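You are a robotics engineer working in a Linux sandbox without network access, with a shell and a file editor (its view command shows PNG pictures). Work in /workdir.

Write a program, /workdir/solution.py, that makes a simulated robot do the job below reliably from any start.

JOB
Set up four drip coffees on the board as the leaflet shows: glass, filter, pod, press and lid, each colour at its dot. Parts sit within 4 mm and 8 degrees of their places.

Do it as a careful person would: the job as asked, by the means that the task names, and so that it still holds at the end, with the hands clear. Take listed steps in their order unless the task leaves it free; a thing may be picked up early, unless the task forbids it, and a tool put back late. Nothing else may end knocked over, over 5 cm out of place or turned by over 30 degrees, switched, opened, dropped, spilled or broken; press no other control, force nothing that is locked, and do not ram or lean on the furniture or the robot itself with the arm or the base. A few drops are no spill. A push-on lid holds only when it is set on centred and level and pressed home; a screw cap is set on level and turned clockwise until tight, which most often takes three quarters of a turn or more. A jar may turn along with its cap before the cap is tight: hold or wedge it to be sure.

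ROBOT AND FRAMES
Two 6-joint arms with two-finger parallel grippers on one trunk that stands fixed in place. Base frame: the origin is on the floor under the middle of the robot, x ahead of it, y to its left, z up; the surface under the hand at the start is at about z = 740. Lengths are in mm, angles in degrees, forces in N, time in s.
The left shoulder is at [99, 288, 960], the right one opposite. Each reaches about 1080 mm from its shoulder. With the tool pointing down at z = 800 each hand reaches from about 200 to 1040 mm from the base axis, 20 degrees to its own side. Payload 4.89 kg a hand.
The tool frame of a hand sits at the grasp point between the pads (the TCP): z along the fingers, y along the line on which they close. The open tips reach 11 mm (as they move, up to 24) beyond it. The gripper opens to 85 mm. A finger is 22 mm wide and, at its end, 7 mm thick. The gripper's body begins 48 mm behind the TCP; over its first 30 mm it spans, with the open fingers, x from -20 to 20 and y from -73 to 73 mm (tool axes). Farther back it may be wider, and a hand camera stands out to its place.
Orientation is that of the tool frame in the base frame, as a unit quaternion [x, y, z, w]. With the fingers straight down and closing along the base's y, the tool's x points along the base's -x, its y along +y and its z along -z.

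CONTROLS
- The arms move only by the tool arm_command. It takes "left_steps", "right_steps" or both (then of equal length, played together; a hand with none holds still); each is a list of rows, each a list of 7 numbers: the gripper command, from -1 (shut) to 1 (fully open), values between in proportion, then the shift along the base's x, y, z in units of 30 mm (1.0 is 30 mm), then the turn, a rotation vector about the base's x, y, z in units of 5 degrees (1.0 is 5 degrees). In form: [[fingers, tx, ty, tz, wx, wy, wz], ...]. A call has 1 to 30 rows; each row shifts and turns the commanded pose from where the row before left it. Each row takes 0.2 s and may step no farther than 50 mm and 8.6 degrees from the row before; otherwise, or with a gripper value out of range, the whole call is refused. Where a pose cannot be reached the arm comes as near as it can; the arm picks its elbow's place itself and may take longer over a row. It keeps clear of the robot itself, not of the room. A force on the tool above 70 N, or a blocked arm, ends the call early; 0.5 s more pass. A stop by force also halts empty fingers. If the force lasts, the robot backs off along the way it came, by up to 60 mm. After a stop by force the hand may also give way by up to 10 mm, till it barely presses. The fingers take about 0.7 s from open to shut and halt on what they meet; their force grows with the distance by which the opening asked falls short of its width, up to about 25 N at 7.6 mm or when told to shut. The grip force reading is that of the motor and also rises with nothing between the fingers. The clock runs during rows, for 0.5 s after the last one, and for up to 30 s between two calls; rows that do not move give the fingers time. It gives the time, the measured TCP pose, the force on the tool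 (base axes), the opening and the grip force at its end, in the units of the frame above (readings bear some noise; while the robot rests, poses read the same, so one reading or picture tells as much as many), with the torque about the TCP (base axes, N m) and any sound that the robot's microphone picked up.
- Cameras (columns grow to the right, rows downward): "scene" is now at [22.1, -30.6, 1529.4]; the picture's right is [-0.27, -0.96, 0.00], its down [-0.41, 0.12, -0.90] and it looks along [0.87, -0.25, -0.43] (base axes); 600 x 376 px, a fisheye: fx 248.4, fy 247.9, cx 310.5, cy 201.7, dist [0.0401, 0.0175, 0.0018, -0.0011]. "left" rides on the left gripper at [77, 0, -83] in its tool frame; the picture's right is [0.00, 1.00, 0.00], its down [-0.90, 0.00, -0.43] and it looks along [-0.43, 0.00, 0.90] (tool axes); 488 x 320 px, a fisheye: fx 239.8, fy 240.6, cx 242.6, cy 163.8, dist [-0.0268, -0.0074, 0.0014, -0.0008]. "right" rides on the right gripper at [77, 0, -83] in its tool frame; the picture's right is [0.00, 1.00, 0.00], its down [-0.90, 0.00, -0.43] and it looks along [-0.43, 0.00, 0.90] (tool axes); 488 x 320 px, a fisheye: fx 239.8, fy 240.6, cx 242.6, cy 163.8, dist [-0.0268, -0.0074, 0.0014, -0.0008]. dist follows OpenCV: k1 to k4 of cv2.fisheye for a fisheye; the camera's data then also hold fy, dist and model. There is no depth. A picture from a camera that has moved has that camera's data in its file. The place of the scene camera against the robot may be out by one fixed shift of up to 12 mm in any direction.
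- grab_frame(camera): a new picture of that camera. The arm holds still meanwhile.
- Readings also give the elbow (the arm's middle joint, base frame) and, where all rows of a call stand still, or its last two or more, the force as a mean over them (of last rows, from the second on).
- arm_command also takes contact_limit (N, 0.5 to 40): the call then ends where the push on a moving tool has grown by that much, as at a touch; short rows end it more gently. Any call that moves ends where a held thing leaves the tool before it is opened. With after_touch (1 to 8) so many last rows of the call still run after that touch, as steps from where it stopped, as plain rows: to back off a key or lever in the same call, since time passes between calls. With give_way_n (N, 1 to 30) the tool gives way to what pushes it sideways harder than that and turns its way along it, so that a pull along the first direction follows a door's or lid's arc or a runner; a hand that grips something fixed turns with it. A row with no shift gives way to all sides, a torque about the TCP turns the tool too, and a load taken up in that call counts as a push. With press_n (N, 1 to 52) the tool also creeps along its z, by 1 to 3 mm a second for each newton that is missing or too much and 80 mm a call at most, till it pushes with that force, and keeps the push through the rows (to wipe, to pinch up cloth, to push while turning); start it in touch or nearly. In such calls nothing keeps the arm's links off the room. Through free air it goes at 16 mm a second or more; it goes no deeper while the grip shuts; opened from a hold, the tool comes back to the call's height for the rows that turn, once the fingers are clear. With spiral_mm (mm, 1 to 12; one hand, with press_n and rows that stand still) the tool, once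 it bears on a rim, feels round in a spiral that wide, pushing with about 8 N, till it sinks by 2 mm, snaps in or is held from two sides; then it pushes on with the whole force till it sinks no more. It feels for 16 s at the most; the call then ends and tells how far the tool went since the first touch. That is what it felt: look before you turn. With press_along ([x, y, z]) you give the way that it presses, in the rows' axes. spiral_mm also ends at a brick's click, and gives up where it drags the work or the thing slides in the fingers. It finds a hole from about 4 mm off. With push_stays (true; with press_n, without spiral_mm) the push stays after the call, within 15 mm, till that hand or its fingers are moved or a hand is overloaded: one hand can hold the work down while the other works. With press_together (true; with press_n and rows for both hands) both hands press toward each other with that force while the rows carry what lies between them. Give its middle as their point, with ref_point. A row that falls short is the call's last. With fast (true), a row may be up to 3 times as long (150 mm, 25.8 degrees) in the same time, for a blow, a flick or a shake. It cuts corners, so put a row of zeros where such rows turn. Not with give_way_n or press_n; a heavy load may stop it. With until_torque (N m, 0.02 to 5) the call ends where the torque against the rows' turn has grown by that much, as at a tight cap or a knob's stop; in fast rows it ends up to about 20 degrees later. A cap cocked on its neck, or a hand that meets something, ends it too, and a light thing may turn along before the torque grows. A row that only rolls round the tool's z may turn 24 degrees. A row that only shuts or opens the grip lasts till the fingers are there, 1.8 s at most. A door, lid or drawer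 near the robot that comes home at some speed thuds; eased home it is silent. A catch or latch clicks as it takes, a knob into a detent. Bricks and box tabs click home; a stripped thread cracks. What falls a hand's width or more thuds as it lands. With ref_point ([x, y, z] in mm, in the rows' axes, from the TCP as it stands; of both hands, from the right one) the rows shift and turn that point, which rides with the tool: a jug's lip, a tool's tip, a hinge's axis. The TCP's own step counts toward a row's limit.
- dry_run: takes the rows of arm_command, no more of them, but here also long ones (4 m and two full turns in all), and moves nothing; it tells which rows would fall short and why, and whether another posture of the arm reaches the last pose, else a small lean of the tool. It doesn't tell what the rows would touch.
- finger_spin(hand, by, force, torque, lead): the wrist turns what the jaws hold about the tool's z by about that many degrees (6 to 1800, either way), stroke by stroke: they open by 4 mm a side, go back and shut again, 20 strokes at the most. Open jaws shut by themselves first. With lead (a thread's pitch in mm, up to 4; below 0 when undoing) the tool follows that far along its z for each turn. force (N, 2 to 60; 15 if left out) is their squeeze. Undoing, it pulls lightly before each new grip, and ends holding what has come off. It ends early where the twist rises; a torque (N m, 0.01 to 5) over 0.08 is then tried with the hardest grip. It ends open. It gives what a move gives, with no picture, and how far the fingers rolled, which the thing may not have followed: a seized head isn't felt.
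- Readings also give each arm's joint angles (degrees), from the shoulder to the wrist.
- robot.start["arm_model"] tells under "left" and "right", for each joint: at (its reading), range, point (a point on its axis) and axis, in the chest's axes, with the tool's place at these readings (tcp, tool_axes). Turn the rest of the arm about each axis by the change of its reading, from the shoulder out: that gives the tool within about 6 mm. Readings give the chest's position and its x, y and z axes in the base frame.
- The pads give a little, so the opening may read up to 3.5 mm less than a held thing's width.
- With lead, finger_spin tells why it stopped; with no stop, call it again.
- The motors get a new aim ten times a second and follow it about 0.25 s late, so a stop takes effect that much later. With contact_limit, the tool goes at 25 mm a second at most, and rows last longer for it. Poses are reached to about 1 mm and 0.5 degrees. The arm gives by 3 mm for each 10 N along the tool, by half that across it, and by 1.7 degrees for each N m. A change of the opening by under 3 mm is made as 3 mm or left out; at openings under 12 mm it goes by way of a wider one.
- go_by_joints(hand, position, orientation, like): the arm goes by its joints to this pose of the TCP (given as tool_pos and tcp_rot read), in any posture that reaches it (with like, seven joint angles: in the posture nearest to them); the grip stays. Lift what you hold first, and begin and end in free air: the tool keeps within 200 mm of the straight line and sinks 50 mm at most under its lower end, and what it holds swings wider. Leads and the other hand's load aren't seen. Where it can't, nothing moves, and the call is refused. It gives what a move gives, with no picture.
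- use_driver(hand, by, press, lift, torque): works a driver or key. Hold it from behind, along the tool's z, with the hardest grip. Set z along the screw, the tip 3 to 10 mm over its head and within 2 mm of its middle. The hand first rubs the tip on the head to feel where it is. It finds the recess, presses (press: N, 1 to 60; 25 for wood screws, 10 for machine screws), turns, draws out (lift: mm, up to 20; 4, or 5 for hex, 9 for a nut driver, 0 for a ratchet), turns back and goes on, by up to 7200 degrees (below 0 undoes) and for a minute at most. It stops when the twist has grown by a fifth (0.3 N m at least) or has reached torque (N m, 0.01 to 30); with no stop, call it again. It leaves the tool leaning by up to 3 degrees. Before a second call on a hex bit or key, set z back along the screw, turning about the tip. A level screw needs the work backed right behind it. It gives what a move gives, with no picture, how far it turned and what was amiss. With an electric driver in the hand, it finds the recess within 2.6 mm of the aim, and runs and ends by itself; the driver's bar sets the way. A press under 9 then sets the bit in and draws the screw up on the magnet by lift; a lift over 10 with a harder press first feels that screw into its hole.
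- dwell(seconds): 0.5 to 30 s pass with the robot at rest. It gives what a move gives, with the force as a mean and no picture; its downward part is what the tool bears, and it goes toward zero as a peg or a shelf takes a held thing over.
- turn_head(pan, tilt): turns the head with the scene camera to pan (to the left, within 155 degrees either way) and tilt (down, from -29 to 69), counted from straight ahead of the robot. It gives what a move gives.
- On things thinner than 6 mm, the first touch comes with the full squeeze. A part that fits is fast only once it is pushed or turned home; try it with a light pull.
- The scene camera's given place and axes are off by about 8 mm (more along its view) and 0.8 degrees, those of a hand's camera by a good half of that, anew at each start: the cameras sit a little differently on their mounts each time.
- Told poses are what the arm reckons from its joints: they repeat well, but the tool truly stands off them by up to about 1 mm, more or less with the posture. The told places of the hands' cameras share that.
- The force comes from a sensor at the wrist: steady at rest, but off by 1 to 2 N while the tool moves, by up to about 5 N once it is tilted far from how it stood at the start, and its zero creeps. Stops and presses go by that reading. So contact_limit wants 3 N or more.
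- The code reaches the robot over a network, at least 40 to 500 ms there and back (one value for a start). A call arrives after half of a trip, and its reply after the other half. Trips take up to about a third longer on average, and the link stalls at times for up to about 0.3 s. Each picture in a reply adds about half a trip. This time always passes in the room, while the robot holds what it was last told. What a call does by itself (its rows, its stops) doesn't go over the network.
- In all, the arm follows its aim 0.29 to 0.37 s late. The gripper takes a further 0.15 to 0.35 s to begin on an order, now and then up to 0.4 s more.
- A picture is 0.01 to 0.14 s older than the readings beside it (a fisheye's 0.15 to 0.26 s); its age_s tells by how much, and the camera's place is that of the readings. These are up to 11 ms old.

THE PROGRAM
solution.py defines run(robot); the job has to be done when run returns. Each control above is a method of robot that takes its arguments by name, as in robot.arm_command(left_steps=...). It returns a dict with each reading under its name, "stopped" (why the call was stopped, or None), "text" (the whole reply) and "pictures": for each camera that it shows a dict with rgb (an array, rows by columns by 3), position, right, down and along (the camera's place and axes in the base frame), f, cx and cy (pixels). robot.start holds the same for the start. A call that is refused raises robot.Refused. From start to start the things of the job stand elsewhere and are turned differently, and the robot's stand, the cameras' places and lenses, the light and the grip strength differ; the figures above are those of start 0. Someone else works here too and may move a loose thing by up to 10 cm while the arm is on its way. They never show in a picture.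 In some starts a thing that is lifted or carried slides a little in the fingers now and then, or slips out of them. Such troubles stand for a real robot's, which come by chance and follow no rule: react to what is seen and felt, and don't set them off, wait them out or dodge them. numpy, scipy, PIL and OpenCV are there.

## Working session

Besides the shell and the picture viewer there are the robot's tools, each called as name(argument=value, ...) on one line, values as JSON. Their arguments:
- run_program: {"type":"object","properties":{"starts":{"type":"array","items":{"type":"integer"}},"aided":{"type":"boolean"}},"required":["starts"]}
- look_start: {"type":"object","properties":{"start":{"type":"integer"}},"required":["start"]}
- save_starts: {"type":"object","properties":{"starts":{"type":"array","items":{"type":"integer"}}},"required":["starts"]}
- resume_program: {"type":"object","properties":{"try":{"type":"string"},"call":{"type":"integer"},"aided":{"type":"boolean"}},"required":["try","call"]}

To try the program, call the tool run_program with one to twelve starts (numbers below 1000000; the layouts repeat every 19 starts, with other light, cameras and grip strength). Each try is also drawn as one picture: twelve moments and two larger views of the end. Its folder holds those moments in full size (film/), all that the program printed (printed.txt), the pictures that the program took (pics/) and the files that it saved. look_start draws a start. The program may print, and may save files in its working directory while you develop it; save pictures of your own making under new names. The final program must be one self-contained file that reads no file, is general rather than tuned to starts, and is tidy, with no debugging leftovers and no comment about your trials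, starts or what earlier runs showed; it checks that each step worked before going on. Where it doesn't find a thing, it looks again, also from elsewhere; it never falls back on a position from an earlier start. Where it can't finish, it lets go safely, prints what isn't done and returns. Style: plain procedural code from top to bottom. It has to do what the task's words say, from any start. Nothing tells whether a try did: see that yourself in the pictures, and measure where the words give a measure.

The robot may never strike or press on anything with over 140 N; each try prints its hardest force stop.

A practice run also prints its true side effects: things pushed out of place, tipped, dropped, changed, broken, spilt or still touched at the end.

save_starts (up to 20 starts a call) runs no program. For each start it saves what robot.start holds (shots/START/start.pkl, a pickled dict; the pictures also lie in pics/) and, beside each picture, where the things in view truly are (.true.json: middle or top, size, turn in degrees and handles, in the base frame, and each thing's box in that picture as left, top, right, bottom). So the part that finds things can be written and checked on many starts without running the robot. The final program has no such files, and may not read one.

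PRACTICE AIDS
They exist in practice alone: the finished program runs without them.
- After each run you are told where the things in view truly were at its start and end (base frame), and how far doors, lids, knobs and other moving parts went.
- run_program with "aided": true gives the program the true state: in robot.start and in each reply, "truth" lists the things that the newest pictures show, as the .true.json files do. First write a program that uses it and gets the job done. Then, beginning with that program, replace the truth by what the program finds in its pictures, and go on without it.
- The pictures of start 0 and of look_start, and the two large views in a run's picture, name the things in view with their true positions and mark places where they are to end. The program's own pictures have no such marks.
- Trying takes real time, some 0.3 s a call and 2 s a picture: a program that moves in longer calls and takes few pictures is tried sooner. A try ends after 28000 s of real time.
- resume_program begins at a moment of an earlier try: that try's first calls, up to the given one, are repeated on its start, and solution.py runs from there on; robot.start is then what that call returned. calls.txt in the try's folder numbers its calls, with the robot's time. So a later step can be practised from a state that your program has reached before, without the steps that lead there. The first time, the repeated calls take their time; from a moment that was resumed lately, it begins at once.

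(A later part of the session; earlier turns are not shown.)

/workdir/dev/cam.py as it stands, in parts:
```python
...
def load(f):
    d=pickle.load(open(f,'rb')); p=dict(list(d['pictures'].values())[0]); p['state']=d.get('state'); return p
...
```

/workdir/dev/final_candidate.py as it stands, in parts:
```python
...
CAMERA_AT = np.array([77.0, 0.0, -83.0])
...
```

```bash
cd /workdir && cat src/e_parts.py
```

```text
# ---------------------------------------------------------------- finding the parts

LEAST_VOTES = {"glass": 0.25, "filter": 0.5, "pod": 0.5, "press": 0.3, "lid": 0.5}
# The circle (radius, height) on which an upright part shows its colour.
COLOUR_RINGS = {"glass": (15, 45), "filter": (22, 45), "pod": (18, 18.5), "press": (16, 3), "lid": (20, 10)}


def stands(part):
    return part["axis"][2] > 0.9


def least_match(part):
    return LEAST_MATCH[part["kind"] if stands(part) else "fallen"]


def bearings(radius, which, distance, spacing):
    """Angles (radians) of a circle's points, counted from the direction of the camera."""
    if which == "sides":
        angle = np.arccos(np.minimum(radius / distance, 1.0))
        return [angle, -angle]
    count = 2 * max(int(np.pi * radius / spacing), 4)
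    angles = (np.arange(count) + 0.5) * 2 * np.pi / count - np.pi
    return [a for a in angles if which == "all" or (which == "near") == (abs(a) < np.pi / 2)]


def in_sight(kind, radius, height, angle, distance, eye_height):
    """Whether the part's own core leaves this point of its outline in sight."""
    _, core, _, top = BODIES[kind][-1]
    if radius <= core + 1.0:
        return np.ones(np.broadcast(angle, distance).shape, bool)
    x, y = radius * np.cos(angle), radius * np.sin(angle)
    dx, dy = distance - x, -y
    below_top = (top - height) / max(eye_height - height, 1.0)
    share = np.clip(-(x * dx + y * dy) / (dx * dx + dy * dy + 1e-6), 0.0, below_top)
    return np.hypot(x + share * dx, y + share * dy) > core + 1.5


def edge_field(view, grid, z, look_for):
    """The sought edges on the plane z, as terms (constant, cosine, sine) of their direction, and where it is clear."""
    def slope(image, dx, dy):
        return cv2.Sobel(image, -1, dy, dx, ksize=3, scale=0.125 * (dx + dy))

    pixels = plane_pixels(view, grid, z)
    image = cv2.GaussianBlur(sample(view["log"], pixels), (0, 0), 0.8)
    if look_for == "step":
        gx, gy, add = slope(image, 1, 0), slope(image, 0, 1), np.ones(3, np.float32)
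        xx, yy, xy = (gx * gx) @ add, (gy * gy) @ add, (gx * gy) @ add
        terms = np.dstack([0 * xx, xx - yy, 2 * xy]) / (xx + yy + 2e-4)[..., None]
    else:
        grey = image @ np.float32(LINE_COLOURS["light line"])
        gx, gy = slope(grey, 1, 0), slope(grey, 0, 1)
        if look_for == "fall":
            terms = np.dstack([0 * gx, -gx, -gy]) / np.sqrt(gx * gx + gy * gy + 1e-4)[..., None]
        else:
            xx, yy, xy = slope(grey, 2, 0), slope(grey, 0, 2), slope(grey, 1, 1)
            size = np.sqrt(xx * xx + yy * yy + 2 * xy * xy + 0.5 * (gx * gx + gy * gy) + 1e-4)
            terms = -np.dstack([(xx + yy) / 2, (xx - yy) / 2, xy]) / size[..., None]
    return np.dstack([terms, np.ones_like(terms[..., 0])]) * is_clear(view, pixels)[..., None]


def clutter_vote(view, grid, z):
    """For each grid point: how much more detail shows close to it than around it, and the share in sight."""
    grey = cv2.GaussianBlur(view["log"].mean(2), (0, 0), 0.7)
    detail = cv2.GaussianBlur((grey - cv2.GaussianBlur(grey, (0, 0), 2.0)) ** 2, (0, 0), 1.5)
    pixels = plane_pixels(view, grid, z)
    clear = np.float32(is_clear(view, pixels))
    busy = clear * sample(detail / (detail + 2e-4), pixels)
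    distance = np.hypot(*np.mgrid[-24:25, -24:25]) * (grid[1, 0, 0] - grid[0, 0, 0])
    inner, outer = (np.float32(zone / zone.sum()) for zone in (distance < 22.0, abs(distance - 40.0) < 6.0))
    seen = cv2.filter2D(clear, -1, inner)
    around = cv2.filter2D(busy, -1, outer) / (cv2.filter2D(clear, -1, outer) + 0.01)
    return cv2.filter2D(busy, -1, inner) - seen * around, seen


def outline_votes(view, grid, foot):
    """For each kind and grid point: the summed fit of the edges to its outline, and the share in sight."""
    cell, votes = grid[1, 0, 0] - grid[0, 0, 0], {"clutter": clutter_vote(view, grid, foot + 3.0)}
    towards = view["origin"][:2].astype(np.float32) - grid
    distance = np.hypot(towards[..., 0], towards[..., 1]) + np.float32(1e-3)
    heading = np.arctan2(towards[..., 1], towards[..., 0])
    rows, columns = np.indices(distance.shape, np.float32)
    for kind in STEPS:
        fit, seen, count = np.zeros_like(distance), np.zeros_like(distance), 0
        for radius, height, which, look_for in (curve for curve in OUTLINES[kind] if curve[3] != "holes"):
            field, span = edge_field(view, grid, foot + height, look_for), np.float32(radius / cell)
            for angle in np.float32(bearings(radius, which, distance, 9.0)):
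                c, s = np.cos(heading + angle), np.sin(heading + angle)
                terms = cv2.remap(field, columns + span * s, rows + span * c, cv2.INTER_LINEAR)
                if look_for != "fall":
                    c, s = c * c - s * s, 2 * c * s
                shown = in_sight(kind, radius, height, angle, distance, float(view["origin"][2] - foot))
                fit += shown * (terms[..., 0] + terms[..., 1] * c + terms[..., 2] * s)
                seen += shown * terms[..., 3]
                count += 1
        votes[kind] = fit / count, seen / count
    return votes


def outline_scores(views, low, high, foot=TABLE_Z):
    """How well a part of each kind would match the views at each point of a grid; near views count most."""
    cell, border = 2.0, 44.0
    grid = ground_grid(np.subtract(low, border), np.add(high, border), cell)
    sums = {kind: np.zeros((2,) + grid.shape[:2], np.float32) for kind in STEPS + ("clutter",)}
    for view in views:
        first = np.maximum((view["origin"][:2] - 420.0 - grid[0, 0]) / cell, 0).astype(int)
        last = np.maximum((view["origin"][:2] + 420.0 - grid[0, 0]) / cell, 0).astype(int)
        window = np.s_[first[0]:last[0], first[1]:last[1]]
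        if min(grid[window].shape[:2]) < 30:
            continue
        slant = np.linalg.norm(grid[window] - view["origin"][:2], axis=2) / (view["origin"][2] - foot)
        for kind, vote in outline_votes(view, grid[window], foot).items():
            sums[kind][(slice(None),) + window] += np.array(vote) / (1 + slant ** 2)
    scores = {kind: fit / (seen + 0.15) for kind, (fit, seen) in sums.items()}
    scores["press"] = (scores["press"] + scores["clutter"]) / 2
    return grid, scores


def colours_at(views, points, most=3):
    """The colours of the points, from the nearest views in which they are clear."""
    colours = np.zeros((0, 3))
    for view in sorted(views, key=lambda v: np.linalg.norm(v["origin"] - points[0])):
        if len(colours) < most * len(points):
            pixels = project(view, points)
            colours = np.concatenate([colours, sample(view["rgb"], pixels)[is_clear(view, pixels)]])
    return colours


def colour_at(views, points):
    """Median hue (degrees), saturation and brightness of the points in the views, or None if none is in sight."""
    colours = colours_at(views, points)
    return cv2.cvtColor(np.float32([[np.median(colours, 0)]]), cv2.COLOR_RGB2HSV)[0, 0] if len(colours) else None


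def hue_gap(hue, name):
    return abs((hue - HUES[name] + 180) % 360 - 180)


def hue_name(hue):
    return min(HUES, key=lambda name: hue_gap(hue, name))


def shows_label(view, part, height):
    """Whether the middle of the part's face at this height is dark in the green channel, as the label of a pod is."""
    label, rim = (colours_at([view], part_circle(part["foot"], part["axis"], radius, height)) for radius in (9.0, 18.0))
    return min(len(label), len(rim)) > 0 and label[:, 1].mean() < 0.8 * rim[:, 1].mean()


def right_way_up(views, pod):
    """Whether the pod's face that is best in sight bears the label if it is the top, and none if it is the bottom."""
    views = nearest_views(views, pod["foot"])
    eyes = np.array([view["origin"] - middle(pod) for view in views])
    facings = eyes @ pod["axis"] / np.linalg.norm(eyes, axis=1)
    best = abs(facings).argmax()
    return shows_label(views[best], pod, 18.5 if facings[best] > 0 else 0.5) == (facings[best] > 0)


def part_colour(views, part):
    """The part's colour name ("plain" for kinds that have none), or None if its colours don't fit the kind."""
    kind = part["kind"]
    radius, height = COLOUR_RINGS[kind] if stands(part) else (17.0, SIDE_GRIPS[kind][0][0])
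    body = colour_at(views, part_circle(part["foot"], part["axis"], radius, height))
    if body is None:
        return None
    hue, saturation, _ = body
    if kind in ("filter", "lid"):
        return hue_name(hue) if saturation > 0.42 else None
    tinted = kind != "glass" and part["foot"][2] > TABLE_Z + SEATS["filter"]  # by the filter around it
    if tinted:
        fits = saturation < 0.75 if kind == "pod" else saturation < 0.6 and not shows_label(views[0], part, height)
    elif kind == "pod":
        fits = hue_name(hue) == "yellow" and 0.12 < saturation < 0.58 and right_way_up(views, part)
    else:
        fits = saturation < 0.33
    return "plain" if fits else None


def on_board(place, margin):
    offset = np.array(board_axes(world["board"])) @ (place - world["board"][:2]) - (BOARD_MIDDLE, 0.0)
    return (abs(offset) < np.add(BOARD_HALF, margin)).all()


def table_area():
    """The corners of the table's top, as far as the arms reach."""
    return np.minimum(world["board"][:2] + TABLE_CORNERS, MOST_REACH)


def table_colour(views):
    """The table's colour in one camera's views, taken from around the board."""
    points = circles([world["board"][:2]], TABLE_Z, 240.0, 60)[0]
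    return np.median(colours_at(views, points, len(views)), 0)


def table_share(views, place):
    """How much of the ground around a place looks like the table."""
    shares = []
    for view in nearest_views(views, place, 4):
        colours = colours_at([view], circles([place], TABLE_Z, 48.0, 24)[0])
        ratios = np.log((colours + 20) / (arms[view["hand"]]["table"] + 20))
        shares += list((abs(ratios.mean(1)) < 0.25) & (abs(ratios[:, 0] - ratios[:, 2]) < 0.06))
    return np.mean(shares) if shares else 0.0


def nearest_views(views, place, count=3):
    """The views that have this place in sight from nearest by."""
    point = np.append(place[:2], TABLE_Z)[None]
    in_view = [view for view in views if is_clear(view, project(view, point))[0]] or views
    return sorted(in_view, key=lambda view: np.linalg.norm(view["origin"][:2] - place[:2]))[:count]


def best_match(views, kind, foot, axis, reach, cell):
    """The best match of such a part on a level grid around this foot, and the foot that gives it."""
    steps = np.arange(-reach, reach + cell / 2, cell)
    feet = foot + np.array([(x, y, 0.0) for x in steps for y in steps])
    scores = match(views, kind, feet, axis)
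    return scores.max(), feet[scores.argmax()]


def standing_parts(views):
    """The parts that seem to stand on the table, the clearest first."""
    low, high = table_area()
    grid, scores = outline_scores(views, low, high)
    candidates = []
    for kind, least in LEAST_VOTES.items():
        for votes, place in peaks(scores[kind], grid, 20.0, least)[:40]:
            if (place >= low).all() and (place <= high).all() and not on_board(place, 15.0):
                colour = part_colour(views, dict(kind=kind, foot=np.append(place, TABLE_Z), axis=UP))
                votes *= min(1.0, table_share(views, place) + 0.3) if kind in ("glass", "press") else 1.0
                if colour and votes > least:
                    score, foot = best_match(nearest_views(views, place), kind, np.append(place, TABLE_Z), UP, 3.0, 1.0)
                    if score > LEAST_MATCH[kind]:
                        candidates.append(dict(kind=kind, colour=colour, foot=foot, axis=UP, score=(score + votes) / 2))
    parts = []
    for part in sorted(candidates, key=lambda p: -p["score"]):
        if all(np.linalg.norm(part["foot"] - p["foot"]) > BODIES[part["kind"]][0][1] + BODIES[p["kind"]][0][1] - 10.0
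               for p in parts):
            parts.append(part)
    return parts


def upright_curves(kind, distance, eye_height):
    """An upright part's outline for an eye at this distance from its axis and this height over its foot.

    Each curve is (look_for, rows of radius, height and angle, whether it runs along the axis).
    """
    for radius, height, which, look_for in OUTLINES[kind]:
        if which != "sides" or distance > 1.3 * radius:
            steps = (-4.0, -2.0, 0.0, 2.0, 4.0) if which == "sides" else (0.0,)
            spots = np.array([(radius, height + step, angle) for angle in bearings(radius, which, distance, 2.0)
                              for step in steps])
            yield look_for, spots[in_sight(kind, radius, height, spots[:, 2], distance, eye_height)], False


def fallen_curves(kind, distance, eye_height):
    """The same for a part that lies any way: the rims and the sides of its cones, as far as it doesn't hide them."""
    rims, sides = [], []
    for low, high, bottom, top in BODIES[kind]:
        for radius, height in ((low, bottom), (high, top)):
            rims += [(radius, height, angle) for angle in bearings(radius, "all", distance, 3.0)]
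        slope = (high - low) / (top - bottom)
        touch = np.arccos(np.clip((low + slope * (eye_height - bottom)) / distance, -1.0, 1.0))
        sides += [(low + slope * step, bottom + step, angle) for step in np.arange(2.0, top - bottom - 1.0, 2.0)
                  for angle in (touch, -touch) if touch > 0.3]
    for spots, lengthwise in ((rims, False), (sides, True)):
        spots = np.reshape(spots, (-1, 3))
        points = np.column_stack([spots[:, 0] * np.cos(spots[:, 2]), spots[:, 0] * np.sin(spots[:, 2]), spots[:, 1]])
        ways = (distance, 0.0, eye_height) - points
        rays = points + np.arange(0.8, 80.0, 0.8)[:, None, None] * ways / np.linalg.norm(ways, axis=1)[:, None]
        radii, heights = np.hypot(rays[..., 0], rays[..., 1]), rays[..., 2]
        hidden = [(heights > bottom) & (heights < top) & (radii < np.interp(heights, (bottom, top), (low, high)) - 0.3)
                  for low, high, bottom, top in BODIES[kind]]
        yield "step", spots[~np.any(hidden, (0, 1))], lengthwise


def outline_template(view, kind, foot, axis):
    """The part's outline as this view sees it: a list of (offsets from the foot, tangents, look_for)."""
    eye = view["origin"] - foot
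    towards = eye - (eye @ axis) * axis
    distance = np.linalg.norm(towards) + 1e-6
    template = []
    for look_for, spots, lengthwise in (upright_curves if axis[2] > 0.9 else fallen_curves)(kind, distance, eye @ axis):
        if len(spots):
            out = np.outer(np.cos(spots[:, 2]), towards) + np.outer(np.sin(spots[:, 2]), np.cross(axis, towards))
            out /= distance
            tangents = np.tile(axis, (len(out), 1)) if lengthwise else np.cross(axis, out)
            template.append((spots[:, :1] * out + np.outer(spots[:, 1], axis), tangents, look_for))
    return template


def match(views, kind, feet, axis):
    """How well the views show such a part at each of these nearby feet: about 0 if not at all, 1 at best."""
    centre, fit, seen = feet.mean(0), 0.0, 0.0
    for view in views:
        edges = [(offsets + side * np.cross(tangents, axis), tangents)
                 for offsets, tangents, look_for in outline_template(view, kind, centre, axis)
                 for side in {"light line": (-0.9, 0.9), "holes": ()}.get(look_for, (0.0,))]
        offsets, tangents = map(np.concatenate, zip(*edges))
        along = project(view, centre + offsets + 0.5 * tangents) - project(view, centre + offsets)
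        angle = 2 * np.arctan2(along[:, 1], along[:, 0])
        pixels = project(view, feet[:, None] + offsets)
        clear, found = is_clear(view, pixels), sample(view["edges"], pixels)
        fit += (clear * (found[..., 0] * np.cos(angle) + found[..., 1] * np.sin(angle))).sum(1)
        seen += clear.sum(1)
    return fit / np.maximum(seen, 30.0 * len(views))


def fit_part(views, kind, foot, axis, spread, reaches, frame=np.eye(3)):
    """Fit a part's foot and axis to the views; gives them and how well it then matches.

    spread tells how far it may be off: shifts along and turns about the columns of frame (0 holds one fixed).
    """
    spread = np.array(spread, float)
    free = np.eye(6)[spread > 0] * spread
    pivot = (GRIPS[kind]["tips"] + GRIPS[kind]["inset"]) * axis
    templates = [(view, *curve) for view in views for curve in outline_template(view, kind, foot, axis)]

    def placed(v):
        change = v @ free
        turn = Rotation.from_rotvec(frame @ change[3:], degrees=True).as_matrix()
        return foot + frame @ change[:3] + pivot - turn @ pivot, turn

    def curves(v):
        at, turn = placed(v)
        return [(view, at + offsets @ turn.T, tangents @ turn.T, edge) for view, offsets, tangents, edge in templates]

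    at, turn = placed(fit_curves(curves, np.zeros(len(free)), lambda v: 2.0 * v, reaches)[0])
    return at, turn @ axis, match(views, kind, at[None], turn @ axis)[0]


def sight(view, part, reach):
    """Where a view shows the part's foot, within reach of where it should be; None if it isn't there."""
    kind, axis = part["kind"], part["axis"]
    score, foot = best_match([view], kind, part["foot"], axis, reach, 1.0)
    if stands(part):
        foot, _, score = fit_part([view], kind, foot, axis, (3, 3, 0, 0, 0, 0), (3, 3, 2))
    else:  # one view can confirm a fallen part's place, but not better it
        foot = part["foot"]
    return foot if score > least_match(part) else None


def part_circle(foot, axis, radius, height, count=20):
    """Points of a circle around a part's axis."""
    frame = Rotation.align_vectors([axis], [UP])[0].as_matrix()
    return foot + circles([(0.0, 0.0)], height, radius, count)[0] @ frame.T


def blocks_of(parts):
    """Corners of convex blocks that enclose these parts."""
    return [np.concatenate([part_circle(part["foot"], part["axis"], 1.02 * radius, height)
                            for radius, height in ((low, bottom), (high, top))])
            for part in parts for low, high, bottom, top in BODIES[part["kind"]]]


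# ---------------------------------------------------------------- finding parts that have fallen

def tilted(tilt, heading=0.0):
    """An axis that leans from upright towards a heading."""
    return about_z(heading) @ (np.sin(np.radians(tilt)), 0.0, np.cos(np.radians(tilt)))


def half_length(kind):
    return BODIES[kind][-1][3] / 2


def middle(part):
    return part["foot"] + half_length(part["kind"]) * part["axis"]


def resting_foot(kind, place, axis, floor=TABLE_Z):
    """The foot of a part that rests on a floor with this axis and with its middle over this place."""
    depth = max(radius * np.hypot(*axis[:2]) - height * axis[2]
               for low, high, bottom, top in BODIES[kind] for radius, height in ((low, bottom), (high, top)))
    return np.append(place - half_length(kind) * axis[:2], floor + depth)


def known_parts():
    return world["loose"] + sum(world["stacks"], [])


def detail_map(views):
    """A grid over the table, and how much fine detail the views show on it apart from the known parts."""
    grid = ground_grid(*table_area(), 2.0)
    blocks = blocks_of(known_parts())
    total, count = np.zeros((2,) + grid.shape[:2], np.float32)
    for view in views:
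        image = cv2.GaussianBlur(view["log"], (0, 0), 1.0)
        detail = ((image - cv2.GaussianBlur(image, (0, 0), 2.5)) ** 2).sum(2)
        pixels = plane_pixels(view, grid, TABLE_Z + 20.0)
        slant = np.linalg.norm(grid - view["origin"][:2], axis=2) / (view["origin"][2] - TABLE_Z)
        weight = is_clear(without(view, blocks, 3), pixels) / (1 + slant ** 2) ** 2
        total += weight * sample(cv2.GaussianBlur(detail / (detail + 0.0016), (0, 0), 1.0), pixels)
        count += weight
    return grid, total / (count + 0.02)


def changed_places(views):
    """Places at which the views show something new that is no known part, the most striking first."""
    grid, detail = detail_map(views)
    gain = np.maximum(detail - cv2.dilate(world["background"], np.ones((3, 3), np.uint8)), 0.0)
    return [place for _, place in peaks(cv2.GaussianBlur(gain, (0, 0), 9.0), grid, 36.0, 0.05)[:10]]


def ways_of_lying(views, kind, place, floor):
    """Fits of a part of this kind near a place, in each of the ways that it can rest on this floor."""
    for tilt in (0.0, *RESTS[kind]):
        axes = [tilted(tilt, heading) for heading in range(0, 360, 10 if 0.0 < tilt < 180.0 else 360)]
        rough = [(*best_match(views, kind, resting_foot(kind, place, axis, floor), axis, 36.0, 3.0), axis)
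                 for axis in axes]
        for _, foot, axis in sorted(rough, key=lambda fit: -fit[0])[:4]:
            foot, axis, score = fit_part(views, kind, foot, axis, (3, 3, 0, 0, 0, 5), (4, 3, 2))
            yield dict(kind=kind, foot=foot, axis=axis, score=score)


def ways_of_leaning(views, part):
    """Fits near this one of a part that may lean on something; they have to match clearly better to count."""
    kind, place = part["kind"], middle(part)[:2]
    starts = [(part["foot"], part["axis"])]
    for heading in range(0, 360, 60):
        axis = Rotation.from_rotvec(24.0 * tilted(90.0, heading), degrees=True).apply(part["axis"])
        starts.append((best_match(views, kind, resting_foot(kind, place, axis), axis, 16.0, 2.0)[1], axis))
    for foot, axis in starts:
        foot, axis, score = fit_part(views, kind, foot, axis, (4, 4, 4, 6, 6, 6), (9, 6, 4, 3, 2))
        if foot[2] > resting_foot(kind, place, axis)[2] - 2.0:
            yield dict(kind=kind, foot=foot, axis=axis, score=score - 0.12)


def plausible(views, part):
    """Whether the part has the colours of its kind, and lies over the table and not inside a known thing."""
    centre, (low, high) = middle(part), table_area()
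    clear = distances(centre, obstacles(world["supposed"].values())) > -12.0
    return clear and (centre[:2] > low).all() and (centre[:2] < high).all() and part_colour(views, part)


def identify(views, kinds, place):
    """The part of one of these kinds that best explains what the views show near a place, or None."""
    views = [without(view, blocks_of(known_parts())) for view in views]
    floors = {TABLE_Z + BOARD_TOP * on_board(place, margin) for margin in (-10.0, 10.0)}
    fits = [fit for kind in kinds for floor in floors for fit in ways_of_lying(views, kind, place, floor)]
    fits = sorted((fit for fit in fits if plausible(views, fit)), key=lambda fit: -fit["score"])
    fits += [fit for rough in fits[:2] for fit in ways_of_leaning(views, rough) if plausible(views, fit)]
    best = max(fits, key=lambda fit: fit["score"], default=None)
    return dict(best, colour=part_colour(views, best)) if best and best["score"] > 0.33 else None
```

```bash
cd /workdir && cat src/c_pictures.py src/d_board.py; cat dev/tracer.py; cat dev/common.py; cat dev/pics.py; cat dev/why.py
```

```text
# ---------------------------------------------------------------- pictures

LINE_COLOURS = {"dark line": (-0.4, -0.4, -0.2), "grey line": (-0.5, 0.0, 1.0), "light line": (0.3, 0.4, 0.3),
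                "holes": (-0.9, -1.2, -0.9)}


def project(view, points):
    """Pixel (column, row) of points, by the fisheye model."""
    q = (np.asarray(points) - view["origin"]) @ view["frame"].T
    radius = np.hypot(q[..., 0], q[..., 1]) + 1e-6
    angle = np.minimum(np.arctan2(radius, q[..., 2]), 1.5)
    k, a2 = view["dist"], angle * angle
    scale = angle * (1 + a2 * (k[0] + a2 * (k[1] + a2 * (k[2] + a2 * k[3])))) / radius
    return np.stack([view["cx"] + view["f"] * scale * q[..., 0], view["cy"] + view["fy"] * scale * q[..., 1]], -1)


def sample(image, pixels, smooth=cv2.INTER_LINEAR):
    grid = pixels.reshape(-1, pixels.shape[-2], 2).astype(np.float32)
    return cv2.remap(image, grid, None, smooth).reshape(pixels.shape[:-1] + image.shape[2:])


def is_clear(view, pixels):
    return sample(view["clear"], pixels) > 0.99


def mounted(view, mount):
    """The view with its camera shifted and turned by the mount's error (mm, radians)."""
    told = np.array([view["right"], view["down"], view["along"]], float)
    frame = Rotation.from_rotvec(mount[3:]).as_matrix().T @ told
    return dict(view, origin=view["position"] + mount[:3] @ told, frame=frame)


def finger_blocks(opening):
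    """Corners of convex blocks that enclose the two fingers, in the tool's frame."""
    face, tip = opening / 2, tip_reach(opening)
    pad = [(11.5, face, tip), (11.5, face + 7, tip), (11.5, face, tip - 39), (11.5, face + 8, tip - 39)]
    back = [(8, face + 7, tip - 4), (8, face + 15, tip - 22), (8, face + 16, tip - 39), (8, face + 7, tip - 39)]
    link = [(14, face + 1, tip - 41), (14, face + 30, tip - 45), (16, 55, -75), (16, 5, -80)]
    return [np.array([(sx * x, sy * y, z) for x, y, z in block for sx in (-1, 1)], float)
            for block in (pad, back, link) for sy in (-1, 1)]


def without(view, blocks, margin=2):
    """The view with the pixels behind these convex blocks marked as not clear."""
    hidden = np.zeros(view["clear"].shape, np.uint8)
    for corners in blocks:
        hull = cv2.convexHull(np.round(project(view, corners)).astype(np.int32))
        cv2.fillConvexPoly(hidden, hull, 1)
    hidden = cv2.dilate(hidden, np.ones((2 * margin + 1, 2 * margin + 1), np.uint8))
    return dict(view, clear=view["clear"] * (hidden == 0))


def edge_directions(image):
    """Cosine and sine of twice the direction in which edges run at each pixel, near zero where there is none."""
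    image = cv2.GaussianBlur(image, (0, 0), 0.7)
    gx, gy = cv2.Sobel(image, -1, 1, 0, scale=0.125), cv2.Sobel(image, -1, 0, 1, scale=0.125)
    xx, yy, xy = (cv2.GaussianBlur((a * b).sum(2), (0, 0), 0.6) for a, b in ((gx, gx), (gy, gy), (gx, gy)))
    return np.dstack([yy - xx, -2 * xy]) / (xx + yy + 1e-4)[..., None]


def prepared(view):
    """The view with its camera's mount corrected, and the fingers and the lens's edge masked."""
    view = mounted(view, arms[view["hand"]]["mount"])
    rows, columns = np.indices(view["rgb"].shape[:2])
    inside = np.hypot(columns - view["cx"], rows - view["cy"]) < 0.97 * view["f"]
    inside[:3], inside[-3:] = False, False
    view["clear"] = inside.astype(np.float32)
    view["log"] = np.log(view["rgb"].astype(np.float32) + 20.0)
    view["edges"] = edge_directions(view["log"])
    return without(view, [view["tool"] + b @ view["axes"].T for b in finger_blocks(view["opening"])], 4)


def look(robot, hand):
    arm = arms[hand]
    picture = robot.grab_frame(camera=hand)["pictures"][hand]
    return prepared(dict(picture, hand=hand, tool=arm["at"], axes=arm["axes"], opening=arm["opening"]))


def ground_grid(low, high, cell):
    """Points (x, y) of a grid, with x along its rows and y along its columns."""
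    xs, ys = (np.arange(low[i], high[i], cell, dtype=np.float32) for i in (0, 1))
    return np.stack(np.meshgrid(xs, ys, indexing="ij"), -1)


def plane_pixels(view, grid, z):
    return project(view, np.dstack([grid, np.full(grid.shape[:2], z, np.float32)]))


def peaks(score, grid, spacing, least):
    """Local maxima of a score over a grid as (score, point), the best first."""
    size = int(spacing / (grid[1, 0, 0] - grid[0, 0, 0])) * 2 + 1
    found = np.argwhere((score == maximum_filter(score, size)) & (score > least))
    return sorted(((float(score[i, j]), grid[i, j].astype(float)) for i, j in found), key=lambda p: -p[0])


def edge_response(profiles, look_for, zoom):
    """How strongly the sought edge shows along colour profiles that run outwards, a quarter pixel a sample."""
    if look_for == "step":
        return 3.0 * np.linalg.norm(gaussian_filter1d(profiles, 3.2, axis=1, order=1), axis=2)
    if look_for == "fall":
        return -12.0 * gaussian_filter1d(profiles.mean(2), 4.0, axis=1, order=1)
    line = profiles @ np.float32(LINE_COLOURS[look_for])
    return 2.0 * (gaussian_filter1d(line, 3.6 * zoom, axis=1) - gaussian_filter1d(line, 8.0 * zoom, axis=1))


def seek_edges(view, points, tangents, look_for, reach):
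    """Search across the projected curve; gives the pixels found, their normals and their weights."""
    pixels = project(view, points)
    along = project(view, points + 0.5 * tangents) - project(view, points - 0.5 * tangents)
    zoom = max(1.0, np.linalg.norm(along, axis=1).mean() / 1.3)
    along /= np.linalg.norm(along, axis=1)[:, None] + 1e-9
    normals = np.stack([-along[:, 1], along[:, 0]], 1)
    offsets = np.arange(-reach - 8.0, reach + 8.01, 0.25)
    across = pixels[:, None] + offsets[None, :, None] * normals[:, None]
    profiles = np.mean([sample(view["log"], across + side * along[:, None], cv2.INTER_CUBIC) for side in (-1, 0, 1)], 0)
    response = edge_response(profiles, look_for, zoom)
    crest = (response >= np.roll(response, 1, 1)) & (response > np.roll(response, -1, 1)) & (abs(offsets) <= reach)
    liking = np.where(crest, response / (abs(response) + 0.1) * np.exp(-0.5 * (offsets / reach) ** 2), 0.0)
    index, best = np.arange(len(pixels)), np.clip(liking.argmax(1), 1, len(offsets) - 2)
    before, top, after = (response[index, best + i] for i in (-1, 0, 1))
    fine = np.clip(0.5 * (before - after) / np.minimum(before - 2 * top + after, -1e-9), -1, 1)
    found = pixels + (offsets[best] + 0.25 * fine)[:, None] * normals
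    strength = np.maximum(top, 0.0) * (liking.max(1) > 0) * is_clear(view, found) * is_clear(view, pixels)
    return found, normals, strength / (strength + 0.02)


def fit_curves(curves, start, prior, reaches):
    """Fit parameters so that curves(parameters), a list of (view, points, tangents, look_for), lie on edges.

    Gives the parameters and how well the points in sight then lie on edges (0 to 1).
    """
    def misses(v):
        pixels = np.concatenate([project(view, points) for view, points, _, _ in curves(v)])
        return ((pixels - found) * normals).sum(1)

    def residuals(v):
        return np.concatenate([misses(v) * weights, prior(v)])

    values = np.array(start, float)
    for reach in reaches:
        found, normals, strength = map(np.concatenate, zip(*[seek_edges(*curve, reach) for curve in curves(values)]))
        for _ in range(3):
            weights = strength / np.hypot(1.0, misses(values) * 3.0 / reach)
            base = residuals(values)
            slopes = np.stack([(residuals(values + step) - base) / 1e-3 for step in np.eye(len(values)) * 1e-3], 1)
            values = values - np.linalg.lstsq(slopes, base, rcond=None)[0]
    in_view = sum(is_clear(view, project(view, points)).sum() for view, points, _, _ in curves(values))
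    return values, (strength * np.exp(-0.5 * (misses(values) / 0.8) ** 2)).sum() / max(in_view, 0.3 * len(strength))


# ---------------------------------------------------------------- the board and the cameras' mounts

def board_axes(board):
    """Unit vectors from the dots towards the rings, and along the row of rings."""
    c, s = np.cos(board[2]), np.sin(board[2])
    return np.array([c, s]), np.array([-s, c])


def ring_centres(board):
    return board[:2] + np.outer((np.arange(4) - 1.5) * RING_PITCH, board_axes(board)[1])


def dot_centres(board):
    return ring_centres(board) - DOT_AHEAD * board_axes(board)[0]


def circles(centres, z, radius, count):
    """Points and tangents of level circles."""
    angle = np.arange(count) * 2 * np.pi / count
    out = np.stack([np.cos(angle), np.sin(angle), 0 * angle], 1)
    points = np.concatenate([np.append(centre, z) + radius * out for centre in centres])
    return points, np.tile(np.cross(UP, out), (len(centres), 1))


def board_curves(view, board, rings=True):
    curves = [(view, *circles(dot_centres(board), TABLE_Z + BOARD_TOP, DOT_RADIUS, 20), "dark line")]
    if rings:
        curves.append((view, *circles(ring_centres(board), TABLE_Z + RING_TOP, RING_RADIUS, 32), "grey line"))
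    return curves


def circle_score(view, grid, z, radius):
    """For each grid point: how well the edges on the plane z follow a circle around it (-1 to 1)."""
    cell = grid[1, 0, 0] - grid[0, 0, 0]
    pixels = plane_pixels(view, grid, z)
    image = cv2.GaussianBlur(sample(view["log"], pixels), (0, 0), 0.8)
    gx, gy = np.gradient(image, axis=0), np.gradient(image, axis=1)
    scale = is_clear(view, pixels) / ((gx * gx + gy * gy).sum(2) + 0.001)
    half = int(radius / cell) + 4
    dx, dy = np.mgrid[-half:half + 1, -half:half + 1] * cell
    band = np.exp(-0.5 * ((np.hypot(dx, dy) - radius) / 2.0) ** 2)
    angle = 2 * np.arctan2(dy, dx)
    return sum(cv2.filter2D((field * scale).astype(np.float32), -1, band * wave / band.sum(),
                            borderType=cv2.BORDER_CONSTANT)
               for field, wave in (((gx * gx - gy * gy).sum(2), np.cos(angle)), (2 * (gx * gy).sum(2), np.sin(angle))))


def spot_board(view):
    """Rough board pose (x, y, turn in radians) in one view, with its score."""
    cell, low = 2.0, view["origin"][:2] - (200.0, 450.0)
    grid = ground_grid(low, low + (600.0, 900.0), cell)
    dots = circle_score(view, grid, TABLE_Z + BOARD_TOP, DOT_RADIUS)
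    rings = circle_score(view, grid, TABLE_Z + RING_TOP, RING_RADIUS)
    best = (0.0, None)
    for (_, dot), turn, index in itertools.product(peaks(dots, grid, 30.0, 0.3)[:10], range(-60, 61), range(4)):
        board = np.array([0.0, 0.0, np.radians(turn)])
        board[:2] = dot - dot_centres(board)[index]
        score = (sample(dots, (dot_centres(board) - low)[:, ::-1] / cell).mean()
                 + sample(rings, (ring_centres(board) - low)[:, ::-1] / cell).mean()) / 2
        if score > best[0]:
            best = (score, board)
    return best


def board_marks(board):
    """The middles of the four dots and of the four rings' tops."""
    return np.column_stack([np.vstack([dot_centres(board), ring_centres(board)]),
                            TABLE_Z + np.repeat([BOARD_TOP, RING_TOP], 4)])


def spot_marks(view, board):
    """The pixels at which the board's marks show, given its rough pose, and how sure each of them is."""
    pixels, sure = [], []
    for mark, radius in zip(board_marks(board), np.repeat([DOT_RADIUS, RING_RADIUS], 4)):
        grid = ground_grid(mark[:2] - 70.0, mark[:2] + 70.0, 1.0)
        score = circle_score(view, grid, mark[2], radius) * (np.linalg.norm(grid - mark[:2], axis=2) < 30.0)
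        pixels.append(project(view, np.append(grid[np.unravel_index(score.argmax(), score.shape)], mark[2])))
        sure.append(score.max() > 0.55)
    return np.array(pixels), np.array(sure)


def fit_mount(views, board):
    """Fit the board's pose and one camera's mount error; also gives the quality of the fit."""
    def prior(v):
        return np.concatenate([v[3:6] / 10.0, v[6:] / 0.02])

    def misses(v):
        return np.concatenate([((project(mounted(view, v[3:]), board_marks(v[:3])) - pixels)[sure]).ravel()
                               for view, (pixels, sure) in zip(views, marks)] + [2.0 * prior(v)])

    def curves(v):
        return [curve for view in views for curve in board_curves(mounted(view, v[3:]), v[:3])]

    marks = [spot_marks(view, board) for view in views]
    rough = least_squares(misses, [*board, 0, 0, 0, 0, 0, 0], loss="soft_l1", x_scale="jac").x
    values, quality = fit_curves(curves, rough, prior, (3, 3, 2, 2))
    return values[:3], values[3:], quality


def fit_board(views, board):
    """Fit the board's pose to calibrated views; also gives the quality of the fit."""
    def curves(v):
        return [curve for view in views for curve in board_curves(view, v)]

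    return fit_curves(curves, board, lambda v: (v - board) / (4.0, 4.0, 0.002), (4, 3, 2))


def find_leaflet(views, board):
    """The pose (x, y, turn in radians) of the middle of the white leaflet's foot, which stands behind the board."""
    cell, low = 3.0, board[:2] + (60.0, -480.0)
    grid = ground_grid(low, low + (400.0, 960.0), cell)
    total, count = np.zeros(grid.shape[:2], np.float32), np.full(grid.shape[:2], 1e-3, np.float32)
    for view in views:
        pixels = plane_pixels(view, grid, TABLE_Z + 2.0)
        near = is_clear(view, pixels) & (np.linalg.norm(grid - view["origin"][:2], axis=2) < 550.0)
        table = np.log(arms[view["hand"]]["table"].min() + 20.0)
        total += near * np.float32(sample(view["log"], pixels).min(2) - table)
        count += near
    light, best = np.clip(total / count, 0.0, 0.3), (-1.0, None)
    for turn in np.radians(np.arange(-25.0, 25.0, 0.5)):
        places = board[:2] + (grid - board[:2]) @ np.array(board_axes((0.0, 0.0, turn)))
        turned = sample(light, (places - low)[..., ::-1] / cell)
        score = cv2.blur(turned[4:] - turned[:-4], (int(2 * LEAFLET_HALF / cell), 3), borderType=cv2.BORDER_CONSTANT)
        if score.max() > best[0]:
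            best = (score.max(), np.append(places[2:-2][np.unravel_index(score.argmax(), score.shape)], turn))
    return best[1]


# ================= dev tracer (not part of the final program)
import copy as _copy, pickle as _pickle, time as _time, traceback as _tb
_log = open('log.txt', 'w', buffering=1)
_st = {'n': 0, 'clock': 0.0, 'truth': None, 'depth': 0, 'v': 0}
_NM = {'coffee glass': 'glass', 'drip filter': 'filter', 'coffee pod': 'pod', 'filter press': 'press', 'filter lid': 'lid'}

def _fmt(x):
    if isinstance(x, np.ndarray):
        if x.shape == (3, 3):
            return 'yl(%.0f,%.1f)' % (np.degrees(np.arctan2(-x[0, 1], x[1, 1])), np.degrees(np.arcsin(-x[2, 0])))
        if x.size > 8: return 'arr%s' % (x.shape,)
        return '[' + ','.join(('%.1f' if abs(x).max() > 1.5 else '%.3f') % v for v in x.ravel()) + ']'
    if isinstance(x, (float, np.floating)): return '%.2f' % x
    if isinstance(x, dict):
        if 'rgb' in x: return 'view%d' % x.get('id', -1)
        return '{' + ' '.join('%s:%s' % (k, _fmt(v)) for k, v in x.items()) + '}'
    if isinstance(x, list) and len(x) > 4 and isinstance(x[0], dict) and 'rgb' in x[0]: return 'views%d..%d' % (x[0]['id'], x[-1]['id'])
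    if isinstance(x, (list, tuple)): return '(' + ' '.join(_fmt(v) for v in x) + ')'
    if isinstance(x, _Robot): return ''
    return str(x)

class _Robot:
    def __init__(self, r): self.r, self.start, self.Refused = r, r.start, r.Refused
    def __getattr__(self, name):
        def call(**kw):
            rep = getattr(self.r, name)(**kw)
            _st['n'] += 1
            _st['clock'] = rep.get('clock', _st['clock'])
            if name == 'grab_frame':
                _st['truth'] = rep.get('truth')
            else:
                hs = [h for h in HANDS if h + '_steps' in kw]
                snd = [l for l in rep['text'].split('\n') if 'sound' in l.lower() or 'heard' in l.lower()]
                _log.write('%s  #%d t%.0f %s %s%s%s\n' % (' ' * _st['depth'], _st['n'], _st['clock'], ' '.join(
                    '%s n%d at%s o%.1f F%s' % (h[0], len(kw[h + '_steps']), _fmt(np.array(rep[h + '_tool_pos'])), rep[h + '_opening'], _fmt(np.array(rep[h + '_wrist_force']) + 0.0)) for h in hs),
                    'G ' if 'contact_limit' in kw else '', ('STOP ' + str(rep['stopped'])) if rep['stopped'] else '', ' '.join(snd)))
                if rep['stopped'] and 'as much as was asked' not in rep['stopped']:
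                    open('texts.txt', 'a').write('#%d\n%s\n' % (_st['n'], rep['text']))
            return rep
        return call

def _wrap(name, before=False):
    f = globals()[name]
    def g(*a, **k):
        if before: _log.write('%s> %s %s\n' % (' ' * _st['depth'], name, _fmt(a)))
        args = _fmt(a)
        _st['depth'] += 1
        try: r = f(*a, **k)
        finally: _st['depth'] -= 1
        _log.write('%s%s %s -> %s\n' % (' ' * _st['depth'], name, '' if before else args, _fmt(r)))
        return r
    globals()[name] = g

_look = look
def look(robot, hand):
    v = _look(robot, hand)
    v['id'] = _st['n']
    import inspect as _insp
    fr = [f for f in _insp.stack()[1:6] if f.function not in ('g', '<listcomp>')][0]
    loc = {k: x for k, x in fr.frame.f_locals.items() if k in ('part', 'load', 'slot', 'kind', 'axes', 'placed', 'point')}
    _pickle.dump(dict(view={k: x for k, x in v.items() if k not in ('log', 'clear', 'edges')}, truth=_st['truth'], world={k: x for k, x in world.items() if k not in ('background',)}, arms=arms, caller=fr.function, loc=loc), open('v%04d.pkl' % _st['n'], 'wb'))
    near = [t for t in (_st['truth'] or []) if np.linalg.norm(np.array(t['centre'][:2]) - v['tool'][:2]) < 75]
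    _log.write('%slook view%d %s %s\n' % (' ' * _st['depth'], _st['n'], fr.function, ' '.join('%s%s%s' % (_NM.get(t['name'], t['name']), [int(c) for c in t['centre']], ('tilt%s' % t['tilt']) if t.get('tilt') else '') for t in near)))
    return v

for _n in ('sight', 'fit_seat', 'fit_board', 'fit_mount', 'next_carry', 'find_target', 'lower', 'best_turn', 'identify', 'changed_places', 'holding', 'lacking_'):
    if _n in globals(): _wrap(_n)
for _n in ('take', 'put', 'survey', 'turn_over', 'examine', 'inspect', 'find_lacking', 'set_down'):
    if _n in globals(): _wrap(_n, True)
_cl = check_load
def check_load(view, load):
    a = held(view['hand'], load); _cl(view, load); b = held(view['hand'], load)
    _log.write('%scheck_load d%s axis%s\n' % (' ' * _st['depth'], _fmt(b['foot'] - a['foot'] + 1e-9), _fmt(b['axis'])))
_run = run
def run(robot):
    t = _time.process_time()
    try: _run(_Robot(robot))
    except Exception:
        _log.write(_tb.format_exc()); print(_tb.format_exc()[-600:])
    _log.write('END clock %.0f cpu %.0f stacks %s\n' % (_st['clock'], _time.process_time() - t, [len(s) for s in world['stacks']]))
import glob,pickle,time,sys,os,json
for f in sorted(glob.glob('/workdir/src/*.py')): exec(compile(open(f).read(),f,'exec'))
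def load_survey(d):
    D=pickle.load(open(d+'/survey.pkl','rb'))
    for h in HANDS: arms[h]={'mount':np.zeros(6)}
    if not os.path.exists(d+'/cal.pkl'):
        V=[prepared(v) for v in D['views']];X=[prepared(v) for v in D['extra']]
        b=max((spot_board(v) for v in V[2:6]),key=lambda s:s[0])[1]
        pickle.dump({h:fit_mount([v for v in V[2:6]+X if v['hand']==h],b) for h in HANDS},open(d+'/cal.pkl','wb'))
    C=pickle.load(open(d+'/cal.pkl','rb'))
    for h in HANDS: arms[h]['mount']=C[h][1]
    world['board']=(C['left'][0]+C['right'][0])/2
    V=[prepared(v) for v in D['views']]
    for h in HANDS: arms[h]['table']=table_colour([v for v in V if v['hand']==h])
    return V,[prepared(v) for v in D['extra']],D['truth']
NM={'coffee glass':'glass','drip filter':'filter','coffee pod':'pod','filter press':'press','filter lid':'lid'}
def load_view(f):
    D=pickle.load(open(f,'rb'))
    arms.clear();arms.update(D['arms']);world.clear();world.update(supposed={},middle=D['world'].get('board',[0,0])[1]);world.update(D['world'])
    D['view']=prepared(D['view']); return D
def overlay(view,curves,box=None,scale=4,colour=(255,0,255)):
    """curves: list of point arrays; box: centre point and half size in px"""
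    c,h=box; c=np.round(project(view,c)).astype(int); x0,y0=c[0]-h,c[1]-h
    im=cv2.copyMakeBorder(view['rgb'],300,300,300,300,cv2.BORDER_CONSTANT)[y0+300:y0+300+2*h,x0+300:x0+300+2*h]
    im=cv2.resize(im,None,fx=scale,fy=scale,interpolation=cv2.INTER_CUBIC)
    for P in curves:
        for p in project(view,P): cv2.circle(im,(int(round((p[0]-x0+.5)*scale-.5)),int(round((p[1]-y0+.5)*scale-.5))),1,colour,-1)
    return im
def tmpl(view,kind,foot,axis,every=2): return [(foot+o)[::every] for o,_,_ in outline_template(view,kind,foot,axis)]
def save_grid(ims,cols,name='view/a.png'):
    h=max(i.shape[0] for i in ims);w=max(i.shape[1] for i in ims)
    M=np.zeros(((len(ims)+cols-1)//cols*h,cols*w,3),np.uint8)
    for k,i in enumerate(ims): M[k//cols*h:k//cols*h+i.shape[0],k%cols*w:k%cols*w+i.shape[1]]=i
    cv2.imwrite(name,M[...,::-1])
"""dev/pics.py dir x y z half n1 n2 ... : crops round a point from the program's own pictures"""
exec(open('/workdir/dev/common.py').read())
def load_pic(f):
    j=json.load(open(f[:-4]+'.json')); v=dict(j); v['rgb']=cv2.imread(f)[...,::-1].copy(); v['position']=np.array(v['position'],float)
    return mounted(v,np.zeros(6))
if __name__=='__main__' and len(sys.argv)>5:
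    d=glob.glob('runs/*'+sys.argv[1])[-1]; P=np.array(sys.argv[2:5],float); ims=[]
    for f in sorted(glob.glob(d+'/pics/*.png')):
        n=int(os.path.basename(f).split('_')[0])
        if 'scene' in f or not int(sys.argv[6])<=n<=int(sys.argv[7]): continue
        v=load_pic(f); dist=np.linalg.norm(v['origin']-P)
        if np.linalg.norm(v['origin'][:2]-P[:2])<float(os.environ.get('NEAR',110)):
            h=int(float(sys.argv[5])*240/dist); im=cv2.resize(overlay(v,[],(P,min(h,150)),2),(260,260)); cv2.putText(im,os.path.basename(f)[:-4],(3,14),0,.5,(255,255,0),1); ims.append(im)
    print(len(ims)); save_grid(ims[:24],6)
import sys; A=sys.argv[1:]; sys.argv=sys.argv[:1]
exec(open('/workdir/dev/pics.py').read())
ims=[]
for d in A:
    L=[]
    for f in sorted(glob.glob(d+'/pics/*.png'),key=lambda f:int(os.path.basename(f).split('_')[0])):
        if 'scene' in f: continue
        j=json.load(open(f[:-4]+'.json')); r,dn,al=(np.array(j[k]) for k in('right','down','along'))
        ax=np.column_stack([-.9*dn-.43*al,r,-.43*dn+.9*al]); L.append((f,np.array(j['position']),np.array(j['position'])-ax@CAMERA_AT))
    S=[i for i,(f,c,t) in enumerate(L) if np.linalg.norm(c-(500,460,1055))<8][1:-1]
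    print(d[-3:],len(S),[(os.path.basename(L[i-1][0])[:3],L[i-1][2].round().astype(int).tolist()) for i in S])
    for i in S:
        pair=[]
        for k in (i-1,i+12):
            im=cv2.imread(L[k][0])[30:290,114:374,::-1]; im=cv2.resize(im,(150,150),interpolation=cv2.INTER_AREA); cv2.putText(im,d[-3:]+' '+os.path.basename(L[k][0])[:3],(2,12),0,.42,(255,255,0)); pair.append(im)
        ims.append(np.hstack(pair+[np.zeros((150,8,3),np.uint8)]))
save_grid(ims,4)
```

```bash
cd /workdir && cat > /tmp/poses.py <<'F'
import sys; A=sys.argv[1:]; sys.argv=sys.argv[:1]
exec(open('/workdir/dev/pics.py').read())
d=A[0]
for f in sorted(glob.glob(d+'/pics/*.png'),key=lambda f:int(os.path.basename(f).split('_')[0])):
    if 'scene' in f: continue
    j=json.load(open(f[:-4]+'.json')); r,dn,al=(np.array(j[k]) for k in('right','down','along'))
    ax=np.column_stack([-.9*dn-.43*al,r,-.43*dn+.9*al]); c=np.array(j['position']); t=c-ax@CAMERA_AT
    if abs(c[2]-1055)>3: print(os.path.basename(f)[:-4], t.round().astype(int).tolist(), 'lean %.0f'%np.degrees(np.arccos(-ax[2,2]/np.linalg.norm(ax[:,2]))), end=' | ')
F
python3 /tmp/poses.py runs/021_start191; NEAR=400 python3 dev/pics.py 021_start191 980 200 783 130 0 140
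```

```text
000_left [619, 332, 1076] lean 0 | 000_right [690, -219, 1002] lean 0 | 010_left [773, 20, 937] lean 0 | 013_left [801, 78, 937] lean 0 | 017_right [771, -12, 937] lean 0 | 019_right [803, -73, 936] lean 0 | 045_right [981, -339, 889] lean 18 | 049_right [979, -339, 814] lean 18 | 054_right [778, -148, 922] lean 18 | 064_right [802, -146, 902] lean 18 | 068_left [928, 213, 889] lean 12 | 094_left [989, 200, 861] lean 30 | 098_right [922, -228, 888] lean 12 | 102_right [922, -229, 813] lean 12 | 106_right [789, -61, 936] lean 12 | 115_right [803, -47, 901] lean 12 | 119_left [912, 438, 889] lean 6 | 122_left [910, 438, 814] lean 6 | 127_left [791, 148, 922] lean 6 | 136_left [798, 145, 902] lean 6 | 18
```

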